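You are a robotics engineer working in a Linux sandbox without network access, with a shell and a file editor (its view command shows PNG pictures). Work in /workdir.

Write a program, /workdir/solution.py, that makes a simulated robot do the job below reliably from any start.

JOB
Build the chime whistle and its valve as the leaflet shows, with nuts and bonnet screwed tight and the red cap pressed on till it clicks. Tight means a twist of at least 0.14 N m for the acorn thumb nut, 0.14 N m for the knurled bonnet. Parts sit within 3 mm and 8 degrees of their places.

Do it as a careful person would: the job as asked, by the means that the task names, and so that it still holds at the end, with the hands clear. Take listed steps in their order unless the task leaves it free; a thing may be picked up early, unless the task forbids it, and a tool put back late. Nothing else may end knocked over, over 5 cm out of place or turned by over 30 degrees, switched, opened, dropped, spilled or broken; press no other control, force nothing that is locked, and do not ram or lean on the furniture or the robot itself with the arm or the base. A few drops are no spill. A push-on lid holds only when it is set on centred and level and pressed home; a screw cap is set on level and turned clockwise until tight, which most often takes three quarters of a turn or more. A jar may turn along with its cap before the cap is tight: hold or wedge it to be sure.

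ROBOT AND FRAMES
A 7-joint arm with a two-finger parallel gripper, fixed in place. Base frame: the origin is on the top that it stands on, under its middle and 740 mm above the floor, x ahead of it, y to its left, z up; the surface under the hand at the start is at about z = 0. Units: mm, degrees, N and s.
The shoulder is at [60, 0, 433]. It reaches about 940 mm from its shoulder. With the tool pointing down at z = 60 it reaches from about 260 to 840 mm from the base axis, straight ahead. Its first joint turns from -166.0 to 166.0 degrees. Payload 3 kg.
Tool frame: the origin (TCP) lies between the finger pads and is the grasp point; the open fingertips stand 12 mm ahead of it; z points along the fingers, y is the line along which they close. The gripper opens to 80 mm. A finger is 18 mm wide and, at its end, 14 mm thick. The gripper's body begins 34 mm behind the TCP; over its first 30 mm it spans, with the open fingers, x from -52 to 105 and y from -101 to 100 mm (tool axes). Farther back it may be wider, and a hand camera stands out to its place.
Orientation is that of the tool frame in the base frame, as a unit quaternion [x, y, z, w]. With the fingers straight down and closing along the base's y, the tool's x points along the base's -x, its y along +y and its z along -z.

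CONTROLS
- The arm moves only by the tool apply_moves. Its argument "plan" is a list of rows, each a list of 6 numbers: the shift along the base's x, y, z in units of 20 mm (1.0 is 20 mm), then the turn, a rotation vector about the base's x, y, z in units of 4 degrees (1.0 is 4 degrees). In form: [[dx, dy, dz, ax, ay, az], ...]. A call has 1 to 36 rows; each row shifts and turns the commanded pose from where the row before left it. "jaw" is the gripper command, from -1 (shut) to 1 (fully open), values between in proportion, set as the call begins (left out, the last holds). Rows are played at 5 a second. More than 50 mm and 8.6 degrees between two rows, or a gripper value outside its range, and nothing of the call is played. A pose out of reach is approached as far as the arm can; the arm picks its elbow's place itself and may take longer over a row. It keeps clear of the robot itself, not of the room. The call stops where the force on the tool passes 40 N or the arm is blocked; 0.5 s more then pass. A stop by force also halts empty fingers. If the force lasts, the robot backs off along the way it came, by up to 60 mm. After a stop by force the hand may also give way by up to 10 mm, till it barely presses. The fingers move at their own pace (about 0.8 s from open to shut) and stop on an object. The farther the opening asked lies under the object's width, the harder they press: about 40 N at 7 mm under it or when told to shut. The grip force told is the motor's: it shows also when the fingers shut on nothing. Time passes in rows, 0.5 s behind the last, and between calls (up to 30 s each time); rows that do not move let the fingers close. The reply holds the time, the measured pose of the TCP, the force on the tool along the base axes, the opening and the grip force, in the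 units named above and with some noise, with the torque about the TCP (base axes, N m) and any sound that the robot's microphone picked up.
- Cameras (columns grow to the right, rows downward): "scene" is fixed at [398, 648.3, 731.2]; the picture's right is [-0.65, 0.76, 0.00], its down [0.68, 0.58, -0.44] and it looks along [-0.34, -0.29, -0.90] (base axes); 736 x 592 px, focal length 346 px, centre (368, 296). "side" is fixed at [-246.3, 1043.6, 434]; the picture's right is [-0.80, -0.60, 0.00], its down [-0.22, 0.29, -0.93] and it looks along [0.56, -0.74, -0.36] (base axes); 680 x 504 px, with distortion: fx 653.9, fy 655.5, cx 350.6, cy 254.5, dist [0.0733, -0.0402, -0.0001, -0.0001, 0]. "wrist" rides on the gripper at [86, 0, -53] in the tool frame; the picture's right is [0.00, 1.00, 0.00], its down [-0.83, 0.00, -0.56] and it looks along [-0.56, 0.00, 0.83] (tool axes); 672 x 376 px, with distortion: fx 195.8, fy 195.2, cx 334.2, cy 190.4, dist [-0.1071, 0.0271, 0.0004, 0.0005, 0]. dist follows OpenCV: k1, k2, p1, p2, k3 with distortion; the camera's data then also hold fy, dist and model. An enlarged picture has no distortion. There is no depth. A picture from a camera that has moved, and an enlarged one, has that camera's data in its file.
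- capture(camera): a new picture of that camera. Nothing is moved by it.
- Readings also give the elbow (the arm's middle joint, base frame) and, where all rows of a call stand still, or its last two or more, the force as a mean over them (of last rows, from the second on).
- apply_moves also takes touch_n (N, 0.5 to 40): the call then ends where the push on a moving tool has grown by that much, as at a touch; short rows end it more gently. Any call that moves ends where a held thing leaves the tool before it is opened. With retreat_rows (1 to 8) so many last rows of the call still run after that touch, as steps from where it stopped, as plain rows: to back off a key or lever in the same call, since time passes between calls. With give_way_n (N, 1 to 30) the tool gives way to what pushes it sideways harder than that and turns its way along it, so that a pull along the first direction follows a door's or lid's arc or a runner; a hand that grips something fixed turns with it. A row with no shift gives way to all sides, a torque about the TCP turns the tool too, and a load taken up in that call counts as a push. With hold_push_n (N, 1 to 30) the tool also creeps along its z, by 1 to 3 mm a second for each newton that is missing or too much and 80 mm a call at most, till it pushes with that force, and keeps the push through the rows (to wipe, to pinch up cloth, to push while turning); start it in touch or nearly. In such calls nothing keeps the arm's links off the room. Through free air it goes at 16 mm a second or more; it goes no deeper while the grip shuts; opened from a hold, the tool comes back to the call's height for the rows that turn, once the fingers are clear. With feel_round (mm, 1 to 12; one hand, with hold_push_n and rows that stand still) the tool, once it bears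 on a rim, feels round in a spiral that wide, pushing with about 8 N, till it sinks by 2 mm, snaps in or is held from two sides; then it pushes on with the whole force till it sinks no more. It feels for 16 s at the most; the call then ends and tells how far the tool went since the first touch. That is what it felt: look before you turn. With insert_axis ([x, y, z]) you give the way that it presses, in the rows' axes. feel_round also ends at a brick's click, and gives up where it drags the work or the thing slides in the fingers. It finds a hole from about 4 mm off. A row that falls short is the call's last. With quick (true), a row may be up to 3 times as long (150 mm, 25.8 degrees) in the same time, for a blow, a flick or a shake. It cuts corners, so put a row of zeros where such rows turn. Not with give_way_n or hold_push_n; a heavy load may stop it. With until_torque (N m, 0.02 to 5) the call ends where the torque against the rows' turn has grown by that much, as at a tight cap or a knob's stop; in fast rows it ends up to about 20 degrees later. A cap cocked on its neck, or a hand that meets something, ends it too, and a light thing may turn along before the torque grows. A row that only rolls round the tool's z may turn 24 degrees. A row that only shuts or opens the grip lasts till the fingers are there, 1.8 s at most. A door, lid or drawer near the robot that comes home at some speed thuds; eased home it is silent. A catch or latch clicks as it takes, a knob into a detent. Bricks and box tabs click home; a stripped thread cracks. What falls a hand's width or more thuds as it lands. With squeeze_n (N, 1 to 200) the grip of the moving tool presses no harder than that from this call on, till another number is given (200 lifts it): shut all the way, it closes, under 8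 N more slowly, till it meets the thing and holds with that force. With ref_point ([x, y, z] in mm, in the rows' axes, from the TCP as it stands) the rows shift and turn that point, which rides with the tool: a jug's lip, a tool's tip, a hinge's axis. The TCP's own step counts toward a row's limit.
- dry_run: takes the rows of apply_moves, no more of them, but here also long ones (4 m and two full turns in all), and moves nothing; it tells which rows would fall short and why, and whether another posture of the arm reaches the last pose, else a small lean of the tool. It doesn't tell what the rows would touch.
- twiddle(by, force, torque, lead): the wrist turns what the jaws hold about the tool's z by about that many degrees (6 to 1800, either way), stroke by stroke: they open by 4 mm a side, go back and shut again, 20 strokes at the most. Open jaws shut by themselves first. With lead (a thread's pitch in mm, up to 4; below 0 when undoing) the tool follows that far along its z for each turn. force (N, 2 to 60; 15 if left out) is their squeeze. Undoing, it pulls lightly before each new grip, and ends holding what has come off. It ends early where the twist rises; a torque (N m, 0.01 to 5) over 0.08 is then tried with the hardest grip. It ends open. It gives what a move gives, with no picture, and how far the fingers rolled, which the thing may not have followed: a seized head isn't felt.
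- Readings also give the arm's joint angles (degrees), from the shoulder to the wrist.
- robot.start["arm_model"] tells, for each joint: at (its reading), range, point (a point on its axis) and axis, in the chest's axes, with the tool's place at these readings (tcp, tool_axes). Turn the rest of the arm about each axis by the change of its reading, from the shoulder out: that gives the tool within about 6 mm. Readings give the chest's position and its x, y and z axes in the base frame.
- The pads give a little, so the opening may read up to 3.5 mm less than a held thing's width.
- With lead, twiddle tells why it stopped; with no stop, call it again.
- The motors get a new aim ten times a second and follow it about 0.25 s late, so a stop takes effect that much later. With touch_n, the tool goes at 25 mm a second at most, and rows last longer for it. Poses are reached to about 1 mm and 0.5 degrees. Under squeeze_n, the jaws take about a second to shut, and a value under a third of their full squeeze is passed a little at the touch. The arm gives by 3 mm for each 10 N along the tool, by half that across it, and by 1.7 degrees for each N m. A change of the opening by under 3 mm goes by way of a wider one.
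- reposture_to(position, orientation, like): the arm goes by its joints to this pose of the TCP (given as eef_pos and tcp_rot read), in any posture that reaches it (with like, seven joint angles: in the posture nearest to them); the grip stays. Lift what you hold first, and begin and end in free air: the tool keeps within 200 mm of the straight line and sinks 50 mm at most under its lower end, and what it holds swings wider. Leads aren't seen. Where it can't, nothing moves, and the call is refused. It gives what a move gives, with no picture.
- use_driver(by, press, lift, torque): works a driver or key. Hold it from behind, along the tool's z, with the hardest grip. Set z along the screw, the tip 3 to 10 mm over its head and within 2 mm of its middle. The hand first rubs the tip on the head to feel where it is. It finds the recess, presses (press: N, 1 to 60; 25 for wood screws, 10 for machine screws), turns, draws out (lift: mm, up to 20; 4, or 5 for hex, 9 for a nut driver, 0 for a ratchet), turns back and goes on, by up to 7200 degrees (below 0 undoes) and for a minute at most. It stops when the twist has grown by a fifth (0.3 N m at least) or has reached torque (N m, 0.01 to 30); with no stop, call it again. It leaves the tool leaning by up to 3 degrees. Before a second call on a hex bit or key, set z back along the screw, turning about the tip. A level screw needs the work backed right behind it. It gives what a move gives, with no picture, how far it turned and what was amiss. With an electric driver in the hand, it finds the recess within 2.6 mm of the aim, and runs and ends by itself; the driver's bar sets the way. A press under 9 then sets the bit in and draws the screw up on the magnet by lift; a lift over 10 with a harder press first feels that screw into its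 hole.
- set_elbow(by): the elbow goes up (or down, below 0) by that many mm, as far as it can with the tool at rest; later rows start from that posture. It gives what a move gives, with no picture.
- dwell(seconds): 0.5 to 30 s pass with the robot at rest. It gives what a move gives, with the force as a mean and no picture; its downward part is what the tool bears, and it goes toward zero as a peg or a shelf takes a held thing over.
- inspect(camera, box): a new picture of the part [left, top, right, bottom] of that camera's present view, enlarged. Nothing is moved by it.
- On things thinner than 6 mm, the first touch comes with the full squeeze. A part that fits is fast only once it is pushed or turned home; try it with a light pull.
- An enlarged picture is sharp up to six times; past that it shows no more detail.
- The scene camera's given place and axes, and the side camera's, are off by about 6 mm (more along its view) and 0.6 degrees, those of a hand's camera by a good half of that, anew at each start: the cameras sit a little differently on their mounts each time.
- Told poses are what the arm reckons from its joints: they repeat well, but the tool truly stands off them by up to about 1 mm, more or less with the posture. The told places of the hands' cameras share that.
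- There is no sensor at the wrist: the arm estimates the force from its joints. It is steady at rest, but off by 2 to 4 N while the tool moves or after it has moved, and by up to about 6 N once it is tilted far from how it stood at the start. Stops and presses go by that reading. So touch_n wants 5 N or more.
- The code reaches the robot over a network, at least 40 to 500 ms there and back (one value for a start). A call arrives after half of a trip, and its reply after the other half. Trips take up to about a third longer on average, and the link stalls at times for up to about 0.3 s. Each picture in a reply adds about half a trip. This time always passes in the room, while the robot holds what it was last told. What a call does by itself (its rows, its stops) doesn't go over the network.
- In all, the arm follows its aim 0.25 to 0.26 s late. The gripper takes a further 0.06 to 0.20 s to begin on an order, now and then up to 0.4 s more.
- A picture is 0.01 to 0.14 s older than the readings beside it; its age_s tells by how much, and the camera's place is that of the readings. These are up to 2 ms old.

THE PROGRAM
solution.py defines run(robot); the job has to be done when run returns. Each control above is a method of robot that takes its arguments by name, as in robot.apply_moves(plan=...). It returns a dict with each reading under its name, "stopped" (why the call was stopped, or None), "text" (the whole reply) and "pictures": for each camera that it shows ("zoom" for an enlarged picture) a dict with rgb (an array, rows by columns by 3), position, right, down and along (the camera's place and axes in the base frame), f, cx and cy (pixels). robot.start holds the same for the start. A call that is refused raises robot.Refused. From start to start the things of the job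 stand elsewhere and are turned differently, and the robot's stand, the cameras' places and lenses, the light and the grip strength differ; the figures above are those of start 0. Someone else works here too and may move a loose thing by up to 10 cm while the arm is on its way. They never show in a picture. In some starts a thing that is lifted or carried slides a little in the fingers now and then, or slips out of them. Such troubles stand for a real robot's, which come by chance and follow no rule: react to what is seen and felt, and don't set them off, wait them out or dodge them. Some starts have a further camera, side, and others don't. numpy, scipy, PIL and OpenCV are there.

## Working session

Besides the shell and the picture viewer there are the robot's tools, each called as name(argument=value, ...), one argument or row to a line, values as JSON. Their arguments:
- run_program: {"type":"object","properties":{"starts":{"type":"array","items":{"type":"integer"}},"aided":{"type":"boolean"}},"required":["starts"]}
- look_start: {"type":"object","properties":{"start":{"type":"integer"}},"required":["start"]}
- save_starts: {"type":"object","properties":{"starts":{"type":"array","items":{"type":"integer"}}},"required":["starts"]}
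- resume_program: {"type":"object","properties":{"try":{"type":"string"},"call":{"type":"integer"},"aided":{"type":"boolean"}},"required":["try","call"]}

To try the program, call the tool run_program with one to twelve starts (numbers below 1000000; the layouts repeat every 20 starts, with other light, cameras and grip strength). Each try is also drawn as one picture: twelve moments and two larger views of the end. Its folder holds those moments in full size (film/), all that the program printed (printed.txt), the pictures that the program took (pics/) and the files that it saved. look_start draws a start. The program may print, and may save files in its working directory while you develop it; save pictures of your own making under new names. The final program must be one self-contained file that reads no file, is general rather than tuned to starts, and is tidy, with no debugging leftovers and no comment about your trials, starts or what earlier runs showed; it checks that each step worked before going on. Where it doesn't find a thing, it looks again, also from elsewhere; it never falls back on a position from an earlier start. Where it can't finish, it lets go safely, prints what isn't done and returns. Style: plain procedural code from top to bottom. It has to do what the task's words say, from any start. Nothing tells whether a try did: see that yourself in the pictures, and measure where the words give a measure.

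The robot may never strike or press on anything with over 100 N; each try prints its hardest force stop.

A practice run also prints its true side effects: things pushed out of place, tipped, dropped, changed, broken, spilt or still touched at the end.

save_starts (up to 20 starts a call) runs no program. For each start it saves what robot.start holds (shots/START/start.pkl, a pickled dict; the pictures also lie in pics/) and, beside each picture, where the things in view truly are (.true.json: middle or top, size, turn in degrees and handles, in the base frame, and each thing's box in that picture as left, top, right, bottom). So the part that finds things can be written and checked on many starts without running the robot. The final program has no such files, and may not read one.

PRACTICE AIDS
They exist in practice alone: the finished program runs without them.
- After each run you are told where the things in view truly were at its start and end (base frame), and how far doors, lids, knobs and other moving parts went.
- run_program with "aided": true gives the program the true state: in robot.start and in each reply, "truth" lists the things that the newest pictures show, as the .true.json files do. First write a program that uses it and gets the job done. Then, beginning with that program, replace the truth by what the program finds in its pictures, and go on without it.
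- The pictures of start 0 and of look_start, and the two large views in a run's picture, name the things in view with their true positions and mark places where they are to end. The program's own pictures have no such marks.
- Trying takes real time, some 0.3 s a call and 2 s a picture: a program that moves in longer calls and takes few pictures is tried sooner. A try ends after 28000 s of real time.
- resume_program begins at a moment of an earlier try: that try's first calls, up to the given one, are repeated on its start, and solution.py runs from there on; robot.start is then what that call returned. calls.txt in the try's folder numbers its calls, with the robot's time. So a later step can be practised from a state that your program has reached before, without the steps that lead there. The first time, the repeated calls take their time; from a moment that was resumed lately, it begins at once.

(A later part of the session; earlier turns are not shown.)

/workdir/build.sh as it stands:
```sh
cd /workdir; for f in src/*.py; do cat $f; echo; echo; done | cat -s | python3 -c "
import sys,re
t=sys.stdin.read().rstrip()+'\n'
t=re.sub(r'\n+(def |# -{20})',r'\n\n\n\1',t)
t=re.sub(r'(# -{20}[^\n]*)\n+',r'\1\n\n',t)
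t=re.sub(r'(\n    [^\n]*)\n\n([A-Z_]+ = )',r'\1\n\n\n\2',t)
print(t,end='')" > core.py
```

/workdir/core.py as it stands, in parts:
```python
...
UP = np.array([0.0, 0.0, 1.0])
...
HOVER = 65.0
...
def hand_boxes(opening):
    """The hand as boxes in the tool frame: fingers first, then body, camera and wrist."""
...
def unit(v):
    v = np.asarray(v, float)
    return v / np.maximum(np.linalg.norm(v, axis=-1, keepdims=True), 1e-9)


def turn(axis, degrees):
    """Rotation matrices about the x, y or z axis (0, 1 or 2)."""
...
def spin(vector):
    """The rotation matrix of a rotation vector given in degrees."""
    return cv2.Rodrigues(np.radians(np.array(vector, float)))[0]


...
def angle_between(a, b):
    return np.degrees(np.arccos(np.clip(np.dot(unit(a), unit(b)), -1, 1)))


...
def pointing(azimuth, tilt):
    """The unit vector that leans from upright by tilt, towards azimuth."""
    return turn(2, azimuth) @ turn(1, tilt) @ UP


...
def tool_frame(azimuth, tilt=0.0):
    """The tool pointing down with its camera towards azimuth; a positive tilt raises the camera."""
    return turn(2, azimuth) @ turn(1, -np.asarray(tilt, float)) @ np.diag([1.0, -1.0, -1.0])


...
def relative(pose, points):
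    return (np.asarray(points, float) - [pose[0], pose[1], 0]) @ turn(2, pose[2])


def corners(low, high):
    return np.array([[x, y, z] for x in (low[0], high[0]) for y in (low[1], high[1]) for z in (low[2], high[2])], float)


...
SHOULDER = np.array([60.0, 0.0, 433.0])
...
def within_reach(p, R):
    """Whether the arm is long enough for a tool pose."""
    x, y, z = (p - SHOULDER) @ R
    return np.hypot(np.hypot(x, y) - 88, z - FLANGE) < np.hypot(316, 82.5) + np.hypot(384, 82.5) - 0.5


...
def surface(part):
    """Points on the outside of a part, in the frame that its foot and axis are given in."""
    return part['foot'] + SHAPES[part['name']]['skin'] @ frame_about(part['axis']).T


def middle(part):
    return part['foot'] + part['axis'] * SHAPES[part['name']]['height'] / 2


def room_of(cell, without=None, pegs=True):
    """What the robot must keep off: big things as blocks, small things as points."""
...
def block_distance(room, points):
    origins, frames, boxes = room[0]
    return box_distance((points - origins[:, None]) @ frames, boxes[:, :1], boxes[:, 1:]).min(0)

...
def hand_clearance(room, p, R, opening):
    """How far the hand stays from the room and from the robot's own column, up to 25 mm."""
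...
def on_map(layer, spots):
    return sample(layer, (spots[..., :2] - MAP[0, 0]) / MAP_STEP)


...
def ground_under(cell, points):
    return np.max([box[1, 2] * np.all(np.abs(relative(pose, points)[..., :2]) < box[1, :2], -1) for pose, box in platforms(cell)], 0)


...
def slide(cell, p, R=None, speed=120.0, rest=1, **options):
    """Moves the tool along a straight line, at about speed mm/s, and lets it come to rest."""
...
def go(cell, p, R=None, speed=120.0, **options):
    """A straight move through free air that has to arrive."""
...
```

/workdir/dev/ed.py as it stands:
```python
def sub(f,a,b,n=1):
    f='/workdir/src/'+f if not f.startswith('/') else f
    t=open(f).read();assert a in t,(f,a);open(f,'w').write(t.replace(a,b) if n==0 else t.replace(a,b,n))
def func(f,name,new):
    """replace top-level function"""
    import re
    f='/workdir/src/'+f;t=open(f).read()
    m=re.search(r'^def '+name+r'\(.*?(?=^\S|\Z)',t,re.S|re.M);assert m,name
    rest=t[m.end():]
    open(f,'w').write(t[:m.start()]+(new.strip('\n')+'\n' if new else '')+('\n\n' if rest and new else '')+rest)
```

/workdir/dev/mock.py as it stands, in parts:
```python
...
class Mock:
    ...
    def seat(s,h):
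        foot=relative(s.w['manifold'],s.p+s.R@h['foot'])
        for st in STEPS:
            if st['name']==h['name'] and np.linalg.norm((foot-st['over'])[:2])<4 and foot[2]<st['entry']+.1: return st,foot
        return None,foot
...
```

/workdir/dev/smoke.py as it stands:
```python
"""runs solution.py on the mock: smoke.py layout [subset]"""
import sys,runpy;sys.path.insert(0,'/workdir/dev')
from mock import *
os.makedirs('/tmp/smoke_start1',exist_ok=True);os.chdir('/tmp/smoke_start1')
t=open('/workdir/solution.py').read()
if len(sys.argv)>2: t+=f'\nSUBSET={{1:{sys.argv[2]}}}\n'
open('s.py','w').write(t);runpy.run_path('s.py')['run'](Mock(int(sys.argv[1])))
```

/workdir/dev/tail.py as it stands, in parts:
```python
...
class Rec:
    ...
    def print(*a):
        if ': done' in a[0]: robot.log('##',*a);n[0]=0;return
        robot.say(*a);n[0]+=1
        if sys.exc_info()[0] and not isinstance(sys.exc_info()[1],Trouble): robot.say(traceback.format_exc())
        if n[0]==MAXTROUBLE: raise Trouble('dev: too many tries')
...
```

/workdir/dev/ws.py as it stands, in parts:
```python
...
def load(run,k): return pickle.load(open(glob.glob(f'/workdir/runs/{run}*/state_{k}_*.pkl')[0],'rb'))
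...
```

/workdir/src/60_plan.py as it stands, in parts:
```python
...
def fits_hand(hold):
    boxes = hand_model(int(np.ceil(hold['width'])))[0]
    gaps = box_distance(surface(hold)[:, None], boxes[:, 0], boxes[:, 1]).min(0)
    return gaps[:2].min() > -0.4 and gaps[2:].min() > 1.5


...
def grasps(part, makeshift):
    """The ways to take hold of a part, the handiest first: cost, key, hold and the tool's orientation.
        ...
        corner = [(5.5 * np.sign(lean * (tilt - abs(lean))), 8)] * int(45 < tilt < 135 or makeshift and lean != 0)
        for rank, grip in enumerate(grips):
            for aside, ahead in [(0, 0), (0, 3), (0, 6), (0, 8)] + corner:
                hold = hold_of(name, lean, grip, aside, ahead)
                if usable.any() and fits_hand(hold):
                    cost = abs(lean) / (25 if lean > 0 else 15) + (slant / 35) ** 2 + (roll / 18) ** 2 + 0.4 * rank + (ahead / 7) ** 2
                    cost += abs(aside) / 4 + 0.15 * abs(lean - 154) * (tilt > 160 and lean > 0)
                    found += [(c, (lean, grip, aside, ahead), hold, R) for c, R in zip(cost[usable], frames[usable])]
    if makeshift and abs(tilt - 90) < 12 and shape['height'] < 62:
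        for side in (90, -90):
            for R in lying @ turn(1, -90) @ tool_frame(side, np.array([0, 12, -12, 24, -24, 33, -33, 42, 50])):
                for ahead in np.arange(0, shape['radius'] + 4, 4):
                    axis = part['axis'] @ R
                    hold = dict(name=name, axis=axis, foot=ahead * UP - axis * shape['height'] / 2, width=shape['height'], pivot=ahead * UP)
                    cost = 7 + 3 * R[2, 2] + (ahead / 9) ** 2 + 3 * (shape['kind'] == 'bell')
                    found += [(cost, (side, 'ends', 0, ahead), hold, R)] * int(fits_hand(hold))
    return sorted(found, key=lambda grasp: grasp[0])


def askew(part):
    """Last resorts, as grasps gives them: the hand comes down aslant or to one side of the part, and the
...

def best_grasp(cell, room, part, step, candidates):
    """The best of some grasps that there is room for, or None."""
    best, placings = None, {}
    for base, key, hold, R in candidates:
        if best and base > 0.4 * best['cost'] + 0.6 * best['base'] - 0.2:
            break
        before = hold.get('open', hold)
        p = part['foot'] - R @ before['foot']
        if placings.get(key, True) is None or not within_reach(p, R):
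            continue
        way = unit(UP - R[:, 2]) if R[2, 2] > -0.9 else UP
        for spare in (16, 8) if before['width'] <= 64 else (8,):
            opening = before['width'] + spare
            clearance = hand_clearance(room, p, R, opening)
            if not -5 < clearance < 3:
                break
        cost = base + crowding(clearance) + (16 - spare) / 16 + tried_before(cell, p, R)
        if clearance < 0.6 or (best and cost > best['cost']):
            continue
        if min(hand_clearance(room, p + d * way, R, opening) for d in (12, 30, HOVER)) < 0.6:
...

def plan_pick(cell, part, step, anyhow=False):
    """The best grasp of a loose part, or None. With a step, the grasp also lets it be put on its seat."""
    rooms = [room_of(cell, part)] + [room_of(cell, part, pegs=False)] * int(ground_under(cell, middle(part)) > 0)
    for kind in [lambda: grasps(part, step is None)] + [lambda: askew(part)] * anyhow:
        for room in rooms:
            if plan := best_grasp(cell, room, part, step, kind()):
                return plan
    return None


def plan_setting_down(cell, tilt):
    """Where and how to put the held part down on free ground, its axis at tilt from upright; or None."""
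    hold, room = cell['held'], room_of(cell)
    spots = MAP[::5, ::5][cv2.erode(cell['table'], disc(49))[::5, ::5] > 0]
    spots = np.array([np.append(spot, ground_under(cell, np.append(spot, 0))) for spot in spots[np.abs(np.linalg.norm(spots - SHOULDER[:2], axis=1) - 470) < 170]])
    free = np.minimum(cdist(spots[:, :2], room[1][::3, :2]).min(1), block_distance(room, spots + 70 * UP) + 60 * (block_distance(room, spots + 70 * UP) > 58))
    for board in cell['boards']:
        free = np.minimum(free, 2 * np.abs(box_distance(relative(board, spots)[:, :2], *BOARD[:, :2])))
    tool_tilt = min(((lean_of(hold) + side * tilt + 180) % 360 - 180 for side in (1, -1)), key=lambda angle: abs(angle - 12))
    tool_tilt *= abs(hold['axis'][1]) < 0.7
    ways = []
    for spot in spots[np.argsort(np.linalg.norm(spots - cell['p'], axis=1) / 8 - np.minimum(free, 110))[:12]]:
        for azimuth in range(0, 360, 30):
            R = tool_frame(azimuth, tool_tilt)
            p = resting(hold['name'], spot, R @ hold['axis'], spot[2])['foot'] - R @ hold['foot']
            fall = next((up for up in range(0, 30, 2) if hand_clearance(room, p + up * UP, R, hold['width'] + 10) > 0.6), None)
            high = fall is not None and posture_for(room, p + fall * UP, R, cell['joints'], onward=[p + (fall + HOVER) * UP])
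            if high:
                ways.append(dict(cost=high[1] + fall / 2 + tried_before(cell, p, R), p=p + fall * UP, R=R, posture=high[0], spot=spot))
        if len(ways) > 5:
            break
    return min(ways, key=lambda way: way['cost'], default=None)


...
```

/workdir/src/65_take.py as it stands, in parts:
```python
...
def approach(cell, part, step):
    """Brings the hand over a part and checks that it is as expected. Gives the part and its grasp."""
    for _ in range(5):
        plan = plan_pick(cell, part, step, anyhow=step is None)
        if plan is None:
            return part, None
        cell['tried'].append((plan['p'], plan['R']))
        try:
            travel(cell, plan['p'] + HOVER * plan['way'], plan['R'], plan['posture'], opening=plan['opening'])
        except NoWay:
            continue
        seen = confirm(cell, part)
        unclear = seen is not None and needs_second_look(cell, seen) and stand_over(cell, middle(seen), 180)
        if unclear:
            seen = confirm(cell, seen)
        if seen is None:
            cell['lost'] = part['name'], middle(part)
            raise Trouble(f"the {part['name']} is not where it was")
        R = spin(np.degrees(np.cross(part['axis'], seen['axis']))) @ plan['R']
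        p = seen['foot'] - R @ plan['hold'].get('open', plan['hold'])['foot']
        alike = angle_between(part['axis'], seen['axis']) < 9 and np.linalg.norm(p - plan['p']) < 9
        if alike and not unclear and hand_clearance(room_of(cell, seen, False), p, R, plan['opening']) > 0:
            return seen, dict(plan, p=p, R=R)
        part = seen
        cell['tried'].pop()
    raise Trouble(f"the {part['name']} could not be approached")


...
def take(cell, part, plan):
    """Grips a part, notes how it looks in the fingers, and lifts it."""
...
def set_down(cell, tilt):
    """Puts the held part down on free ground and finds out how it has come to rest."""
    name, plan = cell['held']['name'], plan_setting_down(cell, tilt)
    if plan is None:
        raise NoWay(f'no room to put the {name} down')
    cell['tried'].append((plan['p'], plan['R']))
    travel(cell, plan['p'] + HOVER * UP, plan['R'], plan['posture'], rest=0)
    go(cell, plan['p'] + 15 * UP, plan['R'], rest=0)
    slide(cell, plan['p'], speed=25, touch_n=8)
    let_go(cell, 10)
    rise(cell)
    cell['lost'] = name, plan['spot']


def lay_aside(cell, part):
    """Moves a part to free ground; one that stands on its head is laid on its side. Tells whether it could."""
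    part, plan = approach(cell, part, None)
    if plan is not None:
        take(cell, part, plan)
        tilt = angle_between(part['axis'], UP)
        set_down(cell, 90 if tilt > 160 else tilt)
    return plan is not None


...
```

```bash
cd /workdir; cat > /tmp/e.py <<'E'
from ed import *
sub('60_plan.py','''def plan_setting_down(cell, tilt):
    """Where and how to put the held part down on free ground, its axis at tilt from upright; or None."""''',
'''def plan_setting_down(cell, tilt, steepest):
    """Where and how to put the held part down on free ground, or None. Its axis comes as near to tilt
    from upright as it can with the tool leaning by steepest at most."""''')
sub('60_plan.py',"    tool_tilt *= abs(hold['axis'][1]) < 0.7\n","    tool_tilt = np.clip(tool_tilt, -steepest, steepest) * (abs(hold['axis'][1]) < 0.7)\n")
sub('65_take.py',"    name, plan = cell['held']['name'], plan_setting_down(cell, tilt)\n","    name, plan = cell['held']['name'], next(filter(None, (plan_setting_down(cell, tilt, steepest) for steepest in (90, 66, 45, 20, 0))), None)\n")
sub('60_plan.py',"abs(tilt - 90) < 12 and shape['height'] < 62:","abs(tilt - 90) < 12 and shape['height'] <= 72:")
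sub('60_plan.py',"int(fits_hand(hold))\n","int(fits_hand(hold) and np.hypot(9, 10 + ahead) > shape['radius'])\n")
sub('60_plan.py','def best_grasp(','''def openness(room, spot):
    """How freely the hand can come down on a spot and the arm reach it; about 0 at the best."""
    gaps = [hand_clearance(room, spot + 14 * UP, R, 40) for R in tool_frame(np.arange(0, 360, 30))]
    return np.clip(gaps, -25, 0).mean() - max(0, abs(np.linalg.norm((spot - SHOULDER)[:2]) - 470) - 200) / 8


def pushes(cell, room, part):
    """The ways in which a part can be pushed to more open ground: what each gains, and its vector."""
    points, found = surface(part), []
    spot = np.append(middle(part)[:2], points[:, 2].min())

    def leeway(shift):
        return min(block_distance(room, points + shift + 2 * UP).min(), cdist(points + shift, room[1]).min() - 4, 1)
    for way in pointing(cell['manifold'][2] + np.arange(0, 360, 15), 90):
        for length in (30, 60, 95):
            if min(leeway(d * way) for d in range(5, length + 10, 5)) < leeway(0) - 0.5 or on_map(cell['table'], spot + (length + 70) * way) < 0.5:
                break
            found.append((np.mean([openness(room, spot + (length + d) * way) for d in (0, 40)]) - openness(room, spot), length * way))
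    return [(gain, push) for gain, push in found if gain > 0.5]


def shoves(cell, room, part):
    """For a part that cannot be gripped, as grasps gives them: one finger of the open hand comes down
    behind it. The hold tells under 'push' how the hand goes on from there."""
    points, found = surface(part), []
    centre, low, high = middle(part), points[:, 2].min(), points[:, 2].max()
    slants = [np.zeros(3)] + [slant * way for slant in (12, 25, 42) for way in pointing(cell['manifold'][2] + np.arange(0, 360, 45), 90)]
    frames = np.vstack([spin(slant) @ tool_frame(cell['manifold'][2] + np.arange(0, 360, 15)) for slant in slants])
    for gain, push in pushes(cell, room, part):
        way = unit(push)
        costs = 12 - gain / 2 + 8 * (1 + frames[:, 2, 2]) + 8 * (1 - np.abs(way @ frames)[:, :2].max(1))
        for finger in hand_boxes(80)[:2]:
            tips = corners(*finger) @ frames.transpose(0, 2, 1)
            back = ((centre - points) @ way).max() + ((tips - tips.mean(1, keepdims=True)) @ way).max(1) + 4
            places = (centre - back[:, None] * way - tips.mean(1)) * [1, 1, 0] - tips[..., 2].min(1)[:, None] * UP
            for z in np.arange(low + 2.5, max(high - 6, low + 3), 12)[:2]:
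                found += [(cost + (z - low) / 6, p, R, push) for cost, p, R in zip(costs, places + z * UP, frames)]
    itself = room[0], np.vstack([room[1], points])
    for cost, p, R, push in sorted(found, key=lambda shove: shove[0]):
        path = [p + share * push for share in (1, 0.5, 0.25, 0.75)] + [p + push + d * way_up(R) for d in (15, 35, HOVER)]
        if within_reach(p, R) and min(hand_clearance(itself, p + d * way_up(R), R, 80) for d in (0,)) > 0.6 and all(
                within_reach(q, R) and hand_clearance(room, q, R, 80) > 0.6 for q in path) and all(
                hand_clearance(itself, p + d * way_up(R), R, 80) > 0.6 for d in (10, 22, 40)):
            yield cost, 'push', dict(name=part['name'], foot=(part['foot'] - p) @ R, axis=part['axis'] @ R, width=72, push=push), R


def way_up(R):
    """The direction in which the hand leaves a place."""
    return unit(UP - R[:, 2]) if R[2, 2] > -0.9 else UP


def best_grasp(''')
sub('60_plan.py',"""        path = [p + share * push for share in (1, 0.5, 0.25, 0.75)] + [p + push + d * way_up(R) for d in (15, 35, HOVER)]
        if within_reach(p, R) and min(hand_clearance(itself, p + d * way_up(R), R, 80) for d in (0,)) > 0.6 and all(
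                within_reach(q, R) and hand_clearance(room, q, R, 80) > 0.6 for q in path) and all(
                hand_clearance(itself, p + d * way_up(R), R, 80) > 0.6 for d in (10, 22, 40)):
""","""        path = [(itself, p + d * way_up(R)) for d in (0, 10, 22, 40)] + [(room, p + share * push) for share in (1, 0.5, 0.25, 0.75)]
        path += [(room, p + push + d * way_up(R)) for d in (15, 35, HOVER)]
        if all(within_reach(q, R) and hand_clearance(things, q, R, 80) > 0.6 for things, q in path):
""")
sub('60_plan.py',"        way = unit(UP - R[:, 2]) if R[2, 2] > -0.9 else UP\n        for spare","        way = way_up(R)\n        for spare")
func('60_plan.py','plan_pick','''def plan_pick(cell, part, step, anyhow=False):
    """The best grasp of a loose part, or None. With a step, the grasp also lets it be put on its seat."""
    rooms = [room_of(cell, part)] + [room_of(cell, part, pegs=False)] * int(ground_under(cell, middle(part)) > 0)
    for kind in [lambda: grasps(part, step is None)] + [lambda: askew(part)] * anyhow:
        for room in rooms:
            if plan := best_grasp(cell, room, part, step, kind()):
                return plan
    return best_grasp(cell, rooms[0], part, None, shoves(cell, rooms[0], part)) if anyhow else None
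''')
sub('65_take.py',"        R = spin(np.degrees(np.cross(part['axis'], seen['axis']))) @ plan['R']\n","        R = spin(np.degrees(np.cross(part['axis'], seen['axis'])) * (plan['key'] != 'push')) @ plan['R']\n")
func('65_take.py','lay_aside','''def shove(cell, part, plan):
    """Pushes a part along the ground with one fingertip."""
    push = plan['hold']['push']
    go(cell, plan['p'] + 16 * plan['way'], plan['R'], rest=0)
    if not slide(cell, plan['p'], speed=25, rest=2, touch_n=8)['stopped']:
        slide(cell, plan['p'] + push, speed=25, touch_n=8)
    cell['loose'] = [other for other in cell['loose'] if other is not part]
    cell['lost'] = part['name'], middle(part) + cell['p'] - plan['p']
    slide(cell, cell['p'] - 3 * unit(push), speed=25, rest=0)
    slide(cell, cell['p'] + HOVER * plan['way'], speed=60, touch_n=10)


def lay_aside(cell, part):
    """Moves a part to free ground; one that stands on its head is laid on its side. Tells whether it could."""
    part, plan = approach(cell, part, None)
    if plan is not None and plan['key'] == 'push':
        shove(cell, part, plan)
    elif plan is not None:
        take(cell, part, plan)
        tilt = angle_between(part['axis'], UP)
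        set_down(cell, 90 if tilt > 160 else tilt)
    return plan is not None
''')
E
dev/py /tmp/e.py; sh build.sh; cat > /tmp/d.py <<'E'
from at import *
c=pickle.load(open('/tmp/case_276.pkl','rb'));print([plan_setting_down(c,90,s) is not None for s in (90,66,45,20,0)])
for run,name in (('261','spring'),('265','large bell'),('267','nut'),('271','nut')):
    c=pickle.load(open(f'/tmp/case_{run}.pkl','rb'));p=[q for q in c['loose'] if q['name']==name][0];M=turn(2,c['manifold'][2]);c['tried']=[]
    for it in range(3):
        t=time.time();room=room_of(c,p)
        pl=best_grasp(c,room,p,None,grasps(p,True))
        if pl: print(run,'grasp',pl['key'],round(time.time()-t));break
        pl=best_grasp(c,room,p,None,shoves(c,room,p))
        print(run,relative(c['manifold'],middle(p)).round(),[(round(g,1),(v@M).round()[:2].tolist()) for g,v in sorted(pushes(c,room,p),key=lambda x:-x[0])[:4]],pl and ((pl['hold']['push']@M).round(),(pl['R'].T@M).round(2)[[0,2]].tolist(),round(pl['cost'],1)),round(time.time()-t),flush=True)
        if not pl: break
        p['foot']=p['foot']+pl['hold']['push'];p['foot'][2]+=ground_under(c,middle(p))-surface(p)[:,2].min()
E
time dev/py /tmp/d.py
```

```text
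[False, True, True, True, True]
261 [ 11. -61.   6.] [(np.float64(19.0), [-67.0, -67.0]), (np.float64(16.4), [-47.0, -82.0]), (np.float64(16.3), [-82.0, -48.0]), (np.float64(14.8), [-30.0, -52.0])] (array([95.,  0.,  0.]), [[0.0, -0.91, -0.42], [0.0, 0.42, -0.91]], np.float64(15.1)) 26
261 [106. -61.   5.] [(np.float64(9.0), [-82.0, -48.0]), (np.float64(8.2), [-67.0, -67.0]), (np.float64(7.7), [58.0, 16.0]), (np.float64(6.4), [29.0, 8.0])] (array([58., 16.,  0.]), [[-0.27, 0.96, 0.1], [0.15, 0.15, -0.98]], np.float64(13.5)) 6
261 [164. -45.   5.] [(np.float64(3.7), [-0.0, 30.0]), (np.float64(2.8), [-8.0, 29.0]), (np.float64(1.4), [-0.0, 60.0]), (np.float64(1.0), [-16.0, 58.0])] (array([-0., 30.,  0.]), [[1.0, -0.0, 0.0], [0.0, 0.0, -1.0]], np.float64(13.8)) 4
265 grasp (90, 'ends', 0, np.float64(12.0)) 1
267 [-44.  90.  13.] [(np.float64(5.0), [-92.0, -25.0]), (np.float64(4.9), [-95.0, -0.0]), (np.float64(3.9), [-92.0, 25.0]), (np.float64(3.8), [92.0, 25.0])] None 35
271 [15. 34. 24.] [(np.float64(19.3), [92.0, 25.0]), (np.float64(18.4), [95.0, 0.0]), (np.float64(15.1), [82.0, 47.0]), (np.float64(14.3), [67.0, 67.0])] None 73
real	2m27.428s
user	2m27.247s
sys	0m0.084s
```

```bash
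cd /workdir; ls; cat build.sh mk.sh; wc -l src/*.py core.py
```

```text
__pycache__
build.sh
core.py
cores
dev
mk.sh
mont.py
pics
runs
shots
solution.py
src
src_old1
src_old2
start0
cd /workdir; for f in src/*.py; do cat $f; echo; echo; done | cat -s | python3 -c "
import sys,re
t=sys.stdin.read().rstrip()+'\n'
t=re.sub(r'\n+(def |# -{20})',r'\n\n\n\1',t)
t=re.sub(r'(# -{20}[^\n]*)\n+',r'\1\n\n',t)
t=re.sub(r'(\n    [^\n]*)\n\n([A-Z_]+ = )',r'\1\n\n\n\2',t)
print(t,end='')" > core.py
# mk.sh [subset] [maxtrouble] [budget]: self-contained traced solution
cd /workdir; sh build.sh; (cat core.py dev/tail.py; echo "SUBSET,MAXTROUBLE,BUDGET,DROP=${1:-dict()},${2:-8},${3:-4200},${4:-0}") > solution.py; mkdir -p cores; cp core.py cores/core_$(ls runs | tail -1 | cut -c1-3)_next.py
    11 src/00_head.py
    61 src/10_shapes.py
    47 src/12_fixtures.py
    23 src/15_hand.py
   105 src/20_geom.py
   221 src/30_camera.py
    30 src/32_colour.py
    37 src/35_models.py
    80 src/40_arm.py
   102 src/42_room.py
   118 src/45_furniture.py
   260 src/47_parts.py
   196 src/50_motion.py
   167 src/55_survey.py
   313 src/60_plan.py
   254 src/65_take.py
   127 src/70_fit.py
   107 src/80_screw.py
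    92 src/90_run.py
  2384 core.py
  4735 total
```

```bash
cd /workdir; cat src/60_plan.py
```

```text
# ---------------------------------------------------------------- planning grasps

STANDING_LEANS = (0, 10, -12, 20, -20, 27, -27, 34, -33, 41, 48, 60)
UPTURNED_LEANS = (154, 157, 161, 168, 180, -136, -145)


def crowding(clearance):
    return 3 * np.exp(-clearance / 2.5)


def hold_of(name, lean, grip, aside, ahead):
    """A part in the tool frame, gripped at a height up its axis that lies aside and ahead mm off the TCP."""
    axis, pivot = tool_frame(0, lean)[2], np.array([aside, 0.0, ahead])
    return dict(name=name, axis=axis, foot=pivot - grip[0] * axis, width=grip[1], pivot=pivot)


def lean_of(hold):
    return np.degrees(np.arctan2(hold['axis'][0], -hold['axis'][2]))


def fits_hand(hold):
    boxes = hand_model(int(np.ceil(hold['width'])))[0]
    gaps = box_distance(surface(hold)[:, None], boxes[:, 0], boxes[:, 1]).min(0)
    return gaps[:2].min() > -0.4 and gaps[2:].min() > 1.5


def upright_frame(hold, azimuth):
    """The tool's orientation that makes a held part stand upright, the camera towards azimuth."""
    R = tool_frame(azimuth, lean_of(hold))
    return spin(np.degrees(np.cross(R @ hold['axis'], UP))) @ R


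def hidden_by_hand(view, hold, points):
    p, R, _ = view['tool']
    hidden = behind_hand(view, points)
    return hidden if hold is None else hidden | behind_part(SHAPES[hold['name']], p + R @ hold['foot'], R @ hold['axis'], points, view['p'])


def viewpoint(cell, room, hold, R, step):
    """A place near a step's seat from which the wrist camera sees it past the fingers and the held part."""
    tip = placed(cell['manifold'], step['over'])
    around = tip + corners((-7, -7, -min(10, step['bare'])), (7, 7, 0))
    forwards, above = unit(np.cross(UP, R[:, 1])), tip - R @ hold['foot']
    for up, back in ((22, 0), (22, 18), (38, 0), (25, 40), (50, 20), (30, 65), (60, 45), (25, -30), (50, -40), (80, 0), (90, 50), (90, -50)):
        p = above + up * UP - back * forwards
        view = dict(camera_at(cell, p, R), tool=(p, R, hold['width']))
        if in_picture(view, project(view, around), 25).all() and not hidden_by_hand(view, hold, around).any():
            load = p + surface(hold) @ R.T
            ray = tip + np.arange(25, 120, 6)[:, None] * unit(view['p'] - tip)
            if min(hand_clearance(room, p, R, 40), cdist(np.vstack([load[::3], ray]), room[1]).min(), block_distance(room, load).min()) > 8:
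                return [above + up * UP, p]
    return None


def plan_placing(cell, room, hold, step):
    """The best way to bring a held part down on its seat, or None."""
    opening = hold['width'] + 8
    tip = placed(cell['manifold'], step['over'])
    drops = np.arange(0, step['drop'] + 1, 2)
    stud = hold['foot'] + (step['over'][2] - step['home'] - np.add.outer(drops, np.arange(0, 60, 2)))[..., None] * hold['axis']
    palm = hand_model(int(np.ceil(opening)))[0][6:]
    drops = drops[box_distance(stud[:, :, None], palm[:, 0], palm[:, 1]).min((1, 2)) > 3][:6]
    ways = {}
    for k in range(24):
        azimuth = cell['manifold'][2] + 15 * k - 5
        R = upright_frame(hold, azimuth)
        home = tip * [1, 1, 0] + step['home'] * UP - R @ hold['foot']
        for drop in drops:
            if hand_clearance(room, home + drop * UP, R, opening) > (0.5 if drop == drops[-1] else 2.5):
                clearance = min(hand_clearance(room, home + (drop + up) * UP, R, opening) for up in (0, 15, 35, 60))
                found = clearance > 0.5 and posture_for(room, home + drop * UP, R, cell['joints'])
                if found:
                    cost = found[1] + crowding(clearance) + drop / 40 + tried_before(cell, home, R)
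                    ways[k] = dict(cost=cost, azimuth=azimuth, drop=drop, R=R, home=home, found=found)
                break
    if 'tight' in step:
        for k, way in ways.items():
            clockwise = next(n for n in range(1, 10) if n == 9 or (k - n) % 24 not in ways)
            way['cost'] += 0.3 * (9 - min(clockwise, (LIMITS[6, 1] - way['found'][0][6]) / 15))
    best = None
    for way in sorted(ways.values(), key=lambda way: way['cost']):
        if best and best['cost'] < way['cost'] + 0.5:
            break
        places = viewpoint(cell, room, hold, way['R'], step)
        found = places and posture_for(room, way['home'] + way['drop'] * UP, way['R'], cell['joints'], onward=places)
        high = found and raised(dict(cell, held=hold, opening=hold['width']), room, places[1], way['R'], found[0], 170)
        if high and (best is None or way['cost'] + found[1] - way['found'][1] < best['cost']):
            best = dict(way, cost=way['cost'] + found[1] - way['found'][1], view=places[1], high=high)
    return best


def tried_before(cell, p, R):
    """A cost for doing again what has not worked."""
    return sum(2.0 for q, S in cell['tried'] if np.linalg.norm(p - q) < 25 and np.trace(R.T @ S) > 2.75)


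def grasps(part, makeshift):
    """The ways to take hold of a part, the handiest first: cost, key, hold and the tool's orientation.
    Makeshift ones, by its very top, by its foot or from end to end, will do for moving it only."""
    name, shape, tilt = part['name'], SHAPES[part['name']], angle_between(part['axis'], UP)
    lying = turn(2, heading(part['axis'] if 0.1 < tilt < 179.9 else part['foot'] - SHOULDER)) @ turn(1, tilt)
    leans = STANDING_LEANS if tilt < 8 else UPTURNED_LEANS if tilt > 160 else range(-128 if makeshift else -72, 130, 8)
    spare = [shape.get('top_grip', (shape['height'] - 4, shape['grips'][0][1]))] if tilt < 8 else shape.get('low_grips', [])
    grips = shape['grips'] + spare * makeshift
    found = []
    for lean in leans:
        frames = lying @ tool_frame(np.arange(0, 360, 15), lean)
        slant, roll = np.degrees(np.arccos(-frames[:, 2, 2].clip(-1, 1))), np.degrees(np.arcsin(np.abs(frames[:, 2, 1]).clip(0, 1)))
        usable = (slant < 66) & (roll < 35)
        corner = [(5.5 * np.sign(lean * (tilt - abs(lean))), 8)] * int(45 < tilt < 135 or makeshift and lean != 0)
        for rank, grip in enumerate(grips):
            for aside, ahead in [(0, 0), (0, 3), (0, 6), (0, 8)] + corner:
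                hold = hold_of(name, lean, grip, aside, ahead)
                if usable.any() and fits_hand(hold):
                    cost = abs(lean) / (25 if lean > 0 else 15) + (slant / 35) ** 2 + (roll / 18) ** 2 + 0.4 * rank + (ahead / 7) ** 2
                    cost += abs(aside) / 4 + 0.15 * abs(lean - 154) * (tilt > 160 and lean > 0)
                    found += [(c, (lean, grip, aside, ahead), hold, R) for c, R in zip(cost[usable], frames[usable])]
    if makeshift and abs(tilt - 90) < 12 and shape['height'] <= 72:
        for side in (90, -90):
            for R in lying @ turn(1, -90) @ tool_frame(side, np.array([0, 12, -12, 24, -24, 33, -33, 42, 50])):
                for ahead in np.arange(0, shape['radius'] + 4, 4):
                    axis = part['axis'] @ R
                    hold = dict(name=name, axis=axis, foot=ahead * UP - axis * shape['height'] / 2, width=shape['height'], pivot=ahead * UP)
                    cost = 7 + 3 * R[2, 2] + (ahead / 9) ** 2 + 3 * (shape['kind'] == 'bell')
                    found += [(cost, (side, 'ends', 0, ahead), hold, R)] * int(fits_hand(hold) and np.hypot(9, 10 + ahead) > shape['radius'])
    return sorted(found, key=lambda grasp: grasp[0])


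def askew(part):
    """Last resorts, as grasps gives them: the hand comes down aslant or to one side of the part, and the
    closing fingers pull it straight. The hold tells under 'open' how the part lies until then."""
    found, variants = [], {}
    for cost, key, hold, R in grasps(part, True):
        if key[1] == 'ends' or key not in variants:
            variants[key] = []
            about = UP @ R if key[1] == 'ends' else np.cross(hold['axis'], [0, 1, 0])
            for skew in (0, 14, -14, 27, -27) if key[3] not in (3, 4, 6) else ():
                twist = spin(skew * about)
                skewed = dict(hold, axis=twist @ hold['axis'], foot=hold['pivot'] + twist @ (hold['foot'] - hold['pivot']))
                points = surface(skewed)
                half = np.abs(points[(np.abs(points[:, 0]) < 13) & (points[:, 2] > -30), 1]).max()
                for side in (0, 0.5, -0.5, 1, -1)[skew == 0:5 if half < 28 else 1]:
                    shifted = dict(skewed, foot=skewed['foot'] + [0, side * (36 - half), 0], width=2 * (half + abs(side) * (36 - half)))
                    if shifted['width'] < 73 and fits_hand(shifted):
                        variants[key].append((abs(skew) / 10 + 1.5 * abs(side), dict(hold, open=shifted), twist.T))
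        found += [(cost + extra, key, other, R @ twist) for extra, other, twist in variants[key]]
    return sorted(found, key=lambda grasp: grasp[0])


def openness(room, spot):
    """How freely the hand can come down on a spot and the arm reach it; about 0 at the best."""
    gaps = [hand_clearance(room, spot + 14 * UP, R, 40) for R in tool_frame(np.arange(0, 360, 30))]
    return np.clip(gaps, -25, 0).mean() - max(0, abs(np.linalg.norm((spot - SHOULDER)[:2]) - 470) - 200) / 8


def pushes(cell, room, part):
    """The ways in which a part can be pushed to more open ground: what each gains, and its vector."""
    points, found = surface(part), []
    spot = np.append(middle(part)[:2], points[:, 2].min())

    def leeway(shift):
        return min(block_distance(room, points + shift + 2 * UP).min(), cdist(points + shift, room[1]).min() - 4, 1)
    for way in pointing(cell['manifold'][2] + np.arange(0, 360, 15), 90):
        for length in (30, 60, 95):
            if min(leeway(d * way) for d in range(5, length + 10, 5)) < leeway(0) - 0.5 or on_map(cell['table'], spot + (length + 70) * way) < 0.5:
                break
            found.append((np.mean([openness(room, spot + (length + d) * way) for d in (0, 40)]) - openness(room, spot), length * way))
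    return [(gain, push) for gain, push in found if gain > 0.5]


def shoves(cell, room, part):
    """For a part that cannot be gripped, as grasps gives them: one finger of the open hand comes down
    behind it. The hold tells under 'push' how the hand goes on from there."""
    points, found = surface(part), []
    centre, low, high = middle(part), points[:, 2].min(), points[:, 2].max()
    slants = [np.zeros(3)] + [slant * way for slant in (12, 25, 42) for way in pointing(cell['manifold'][2] + np.arange(0, 360, 45), 90)]
    frames = np.vstack([spin(slant) @ tool_frame(cell['manifold'][2] + np.arange(0, 360, 15)) for slant in slants])
    for gain, push in pushes(cell, room, part):
        way = unit(push)
        costs = 12 - gain / 2 + 8 * (1 + frames[:, 2, 2]) + 8 * (1 - np.abs(way @ frames)[:, :2].max(1))
        for finger in hand_boxes(80)[:2]:
            tips = corners(*finger) @ frames.transpose(0, 2, 1)
            back = ((centre - points) @ way).max() + ((tips - tips.mean(1, keepdims=True)) @ way).max(1) + 4
            places = (centre - back[:, None] * way - tips.mean(1)) * [1, 1, 0] - tips[..., 2].min(1)[:, None] * UP
            for z in np.arange(low + 2.5, max(high - 6, low + 3), 12)[:2]:
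                found += [(cost + (z - low) / 6, p, R, push) for cost, p, R in zip(costs, places + z * UP, frames)]
    itself = room[0], np.vstack([room[1], points])
    for cost, p, R, push in sorted(found, key=lambda shove: shove[0]):
        path = [(itself, p + d * way_up(R)) for d in (0, 10, 22, 40)] + [(room, p + share * push) for share in (1, 0.5, 0.25, 0.75)]
        path += [(room, p + push + d * way_up(R)) for d in (15, 35, HOVER)]
        if all(within_reach(q, R) and hand_clearance(things, q, R, 80) > 0.6 for things, q in path):
            yield cost, 'push', dict(name=part['name'], foot=(part['foot'] - p) @ R, axis=part['axis'] @ R, width=72, push=push), R


def way_up(R):
    """The direction in which the hand leaves a place."""
    return unit(UP - R[:, 2]) if R[2, 2] > -0.9 else UP


def best_grasp(cell, room, part, step, candidates):
    """The best of some grasps that there is room for, or None."""
    best, placings = None, {}
    for base, key, hold, R in candidates:
        if best and base > 0.4 * best['cost'] + 0.6 * best['base'] - 0.2:
            break
        before = hold.get('open', hold)
        p = part['foot'] - R @ before['foot']
        if placings.get(key, True) is None or not within_reach(p, R):
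            continue
        way = way_up(R)
        for spare in (16, 8) if before['width'] <= 64 else (8,):
            opening = before['width'] + spare
            clearance = hand_clearance(room, p, R, opening)
            if not -5 < clearance < 3:
                break
        cost = base + crowding(clearance) + (16 - spare) / 16 + tried_before(cell, p, R)
        if clearance < 0.6 or (best and cost > best['cost']):
            continue
        if min(hand_clearance(room, p + d * way, R, opening) for d in (12, 30, HOVER)) < 0.6:
            continue
        if min(hand_clearance(room, p, R, closing) for closing in np.arange(hold['width'], opening, 20)) < -0.5:
            continue
        high = posture_for(room, p, R, cell['joints'], onward=[p + HOVER * way])
        if not high:
            continue
        ray = np.linspace(middle(part), p + HOVER * way + R @ cell['mount'][0], 16)[2:]
        cost += high[1] + 2 * ramp(min(cdist(ray, room[1]).min(), block_distance(room, ray).min() + 6), 16, 4)
        way_out = not (best and cost > best['cost']) and freed(dict(cell, held=hold, opening=hold['width']), room, p + HOVER * way, R, high[0], 110)
        if not way_out:
            continue
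        cost += 2 * (way_out[0] is None)
        if key not in placings:
            placings[key] = plan_placing(cell, room, hold, step) if step else dict(cost=0)
        if placings[key] and (best is None or cost + placings[key]['cost'] < best['cost']):
            best = dict(cost=cost + placings[key]['cost'], base=base, hold=hold, key=key, p=p, R=R, way=way, opening=opening, posture=high[0])
    return best


def plan_pick(cell, part, step, anyhow=False):
    """The best grasp of a loose part, or None. With a step, the grasp also lets it be put on its seat."""
    rooms = [room_of(cell, part)] + [room_of(cell, part, pegs=False)] * int(ground_under(cell, middle(part)) > 0)
    for kind in [lambda: grasps(part, step is None)] + [lambda: askew(part)] * anyhow:
        for room in rooms:
            if plan := best_grasp(cell, room, part, step, kind()):
                return plan
    return best_grasp(cell, rooms[0], part, None, shoves(cell, rooms[0], part)) if anyhow else None


def plan_setting_down(cell, tilt, steepest):
    """Where and how to put the held part down on free ground, or None. Its axis comes as near to tilt
    from upright as it can with the tool leaning by steepest at most."""
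    hold, room = cell['held'], room_of(cell)
    spots = MAP[::5, ::5][cv2.erode(cell['table'], disc(49))[::5, ::5] > 0]
    spots = np.array([np.append(spot, ground_under(cell, np.append(spot, 0))) for spot in spots[np.abs(np.linalg.norm(spots - SHOULDER[:2], axis=1) - 470) < 170]])
    free = np.minimum(cdist(spots[:, :2], room[1][::3, :2]).min(1), block_distance(room, spots + 70 * UP) + 60 * (block_distance(room, spots + 70 * UP) > 58))
    for board in cell['boards']:
        free = np.minimum(free, 2 * np.abs(box_distance(relative(board, spots)[:, :2], *BOARD[:, :2])))
    tool_tilt = min(((lean_of(hold) + side * tilt + 180) % 360 - 180 for side in (1, -1)), key=lambda angle: abs(angle - 12))
    tool_tilt = np.clip(tool_tilt, -steepest, steepest) * (abs(hold['axis'][1]) < 0.7)
    ways = []
    for spot in spots[np.argsort(np.linalg.norm(spots - cell['p'], axis=1) / 8 - np.minimum(free, 110))[:12]]:
        for azimuth in range(0, 360, 30):
            R = tool_frame(azimuth, tool_tilt)
            p = resting(hold['name'], spot, R @ hold['axis'], spot[2])['foot'] - R @ hold['foot']
            fall = next((up for up in range(0, 30, 2) if hand_clearance(room, p + up * UP, R, hold['width'] + 10) > 0.6), None)
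            high = fall is not None and posture_for(room, p + fall * UP, R, cell['joints'], onward=[p + (fall + HOVER) * UP])
            if high:
                ways.append(dict(cost=high[1] + fall / 2 + tried_before(cell, p, R), p=p + fall * UP, R=R, posture=high[0], spot=spot))
        if len(ways) > 5:
            break
    return min(ways, key=lambda way: way['cost'], default=None)


def swung(p, R, centre, angle):
    """A tool pose turned clockwise about the vertical line through a centre."""
    return centre + turn(2, -angle) @ (p - centre), turn(2, -angle) @ R


def turning_room(room, p, R, centre, opening, posture, way):
    """How far the hand can turn about a vertical line, clockwise (way 1) or back (-1), and its posture then."""
    for angle in range(5, 330, 5):
        q, S = swung(p, R, centre, way * angle)
        after = posture + np.eye(7)[6] * 5 * way if R[2, 2] < -0.9995 else posture_after(room, posture, q, S)
        if after is None or not LIMITS[6, 0] + 6 < after[6] < LIMITS[6, 1] - 6 or hand_clearance(room, q, S, opening) < 2:
            break
        posture = after
    return angle - 5, posture


def plan_strokes(cell, step):
    """The hand's pose at the start of the longest screwing stroke that there is room for, or None."""
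    room, opening, best = room_of(cell), SHAPES[step['name']]['grips'][0][1] + 7, None
    for tilt in (0, -8, -13, -18, 15, 30):
        for height in step['grip']:
            centre = placed(cell['manifold'], step['over'] * [1, 1, 0] + (step['tight'] + height) * UP)
            for azimuth in (heading(centre - SHOULDER) + 180, cell['manifold'][2], cell['manifold'][2] + 180):
                R = tool_frame(azimuth, tilt)
                p = centre - 6 * UP - 6 * R[:, 2]
                high = hand_clearance(room, p, R, opening) > 2 and posture_for(room, p, R, cell['joints'], onward=[p + 50 * UP])
                low = posture_after(room, high[0], p, R) if high else None
                if low is None:
                    continue
                (ahead, _), (back, posture) = (turning_room(room, p, R, centre, opening, low, way) for way in (1, -1))
                p, R = swung(p, R, centre, -back)
                worth = (ahead + back) * (1 - abs(tilt) / 80) * (1 - (height - step['grip'][0]) / 50) / (1 + tried_before(cell, p, R) / 10)
                posture = posture_after(room, posture, p + 50 * UP, R)
                if posture is not None and (best is None or worth > best['worth']):
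                    best = dict(worth=worth, span=ahead + back, pose=(p, R), centre=centre, posture=posture, opening=opening)
                if best and best['worth'] > 240:
                    return best
        if best and best['span'] > 90:
            break
    return best
```

```bash
cd /workdir; sh mk.sh; (time python3 dev/smoke.py 6 "[0,3,9]") 2>&1 | tail -30
```

```text
   [seat] small chamber [0.01 0.04] 34.0 0.0 lean 0 turned None
   [seat] small spindle [ 0.07 -0.06] -0.0 0.0 lean 0 turned None
   [seat] nut on the small bell [-0.17  0.58] -1.8 0.0 lean 0 turned 200.0
[152 225s] end, real 54 cpu 55

real	0m54.903s
user	0m54.626s
sys	0m0.834s
```

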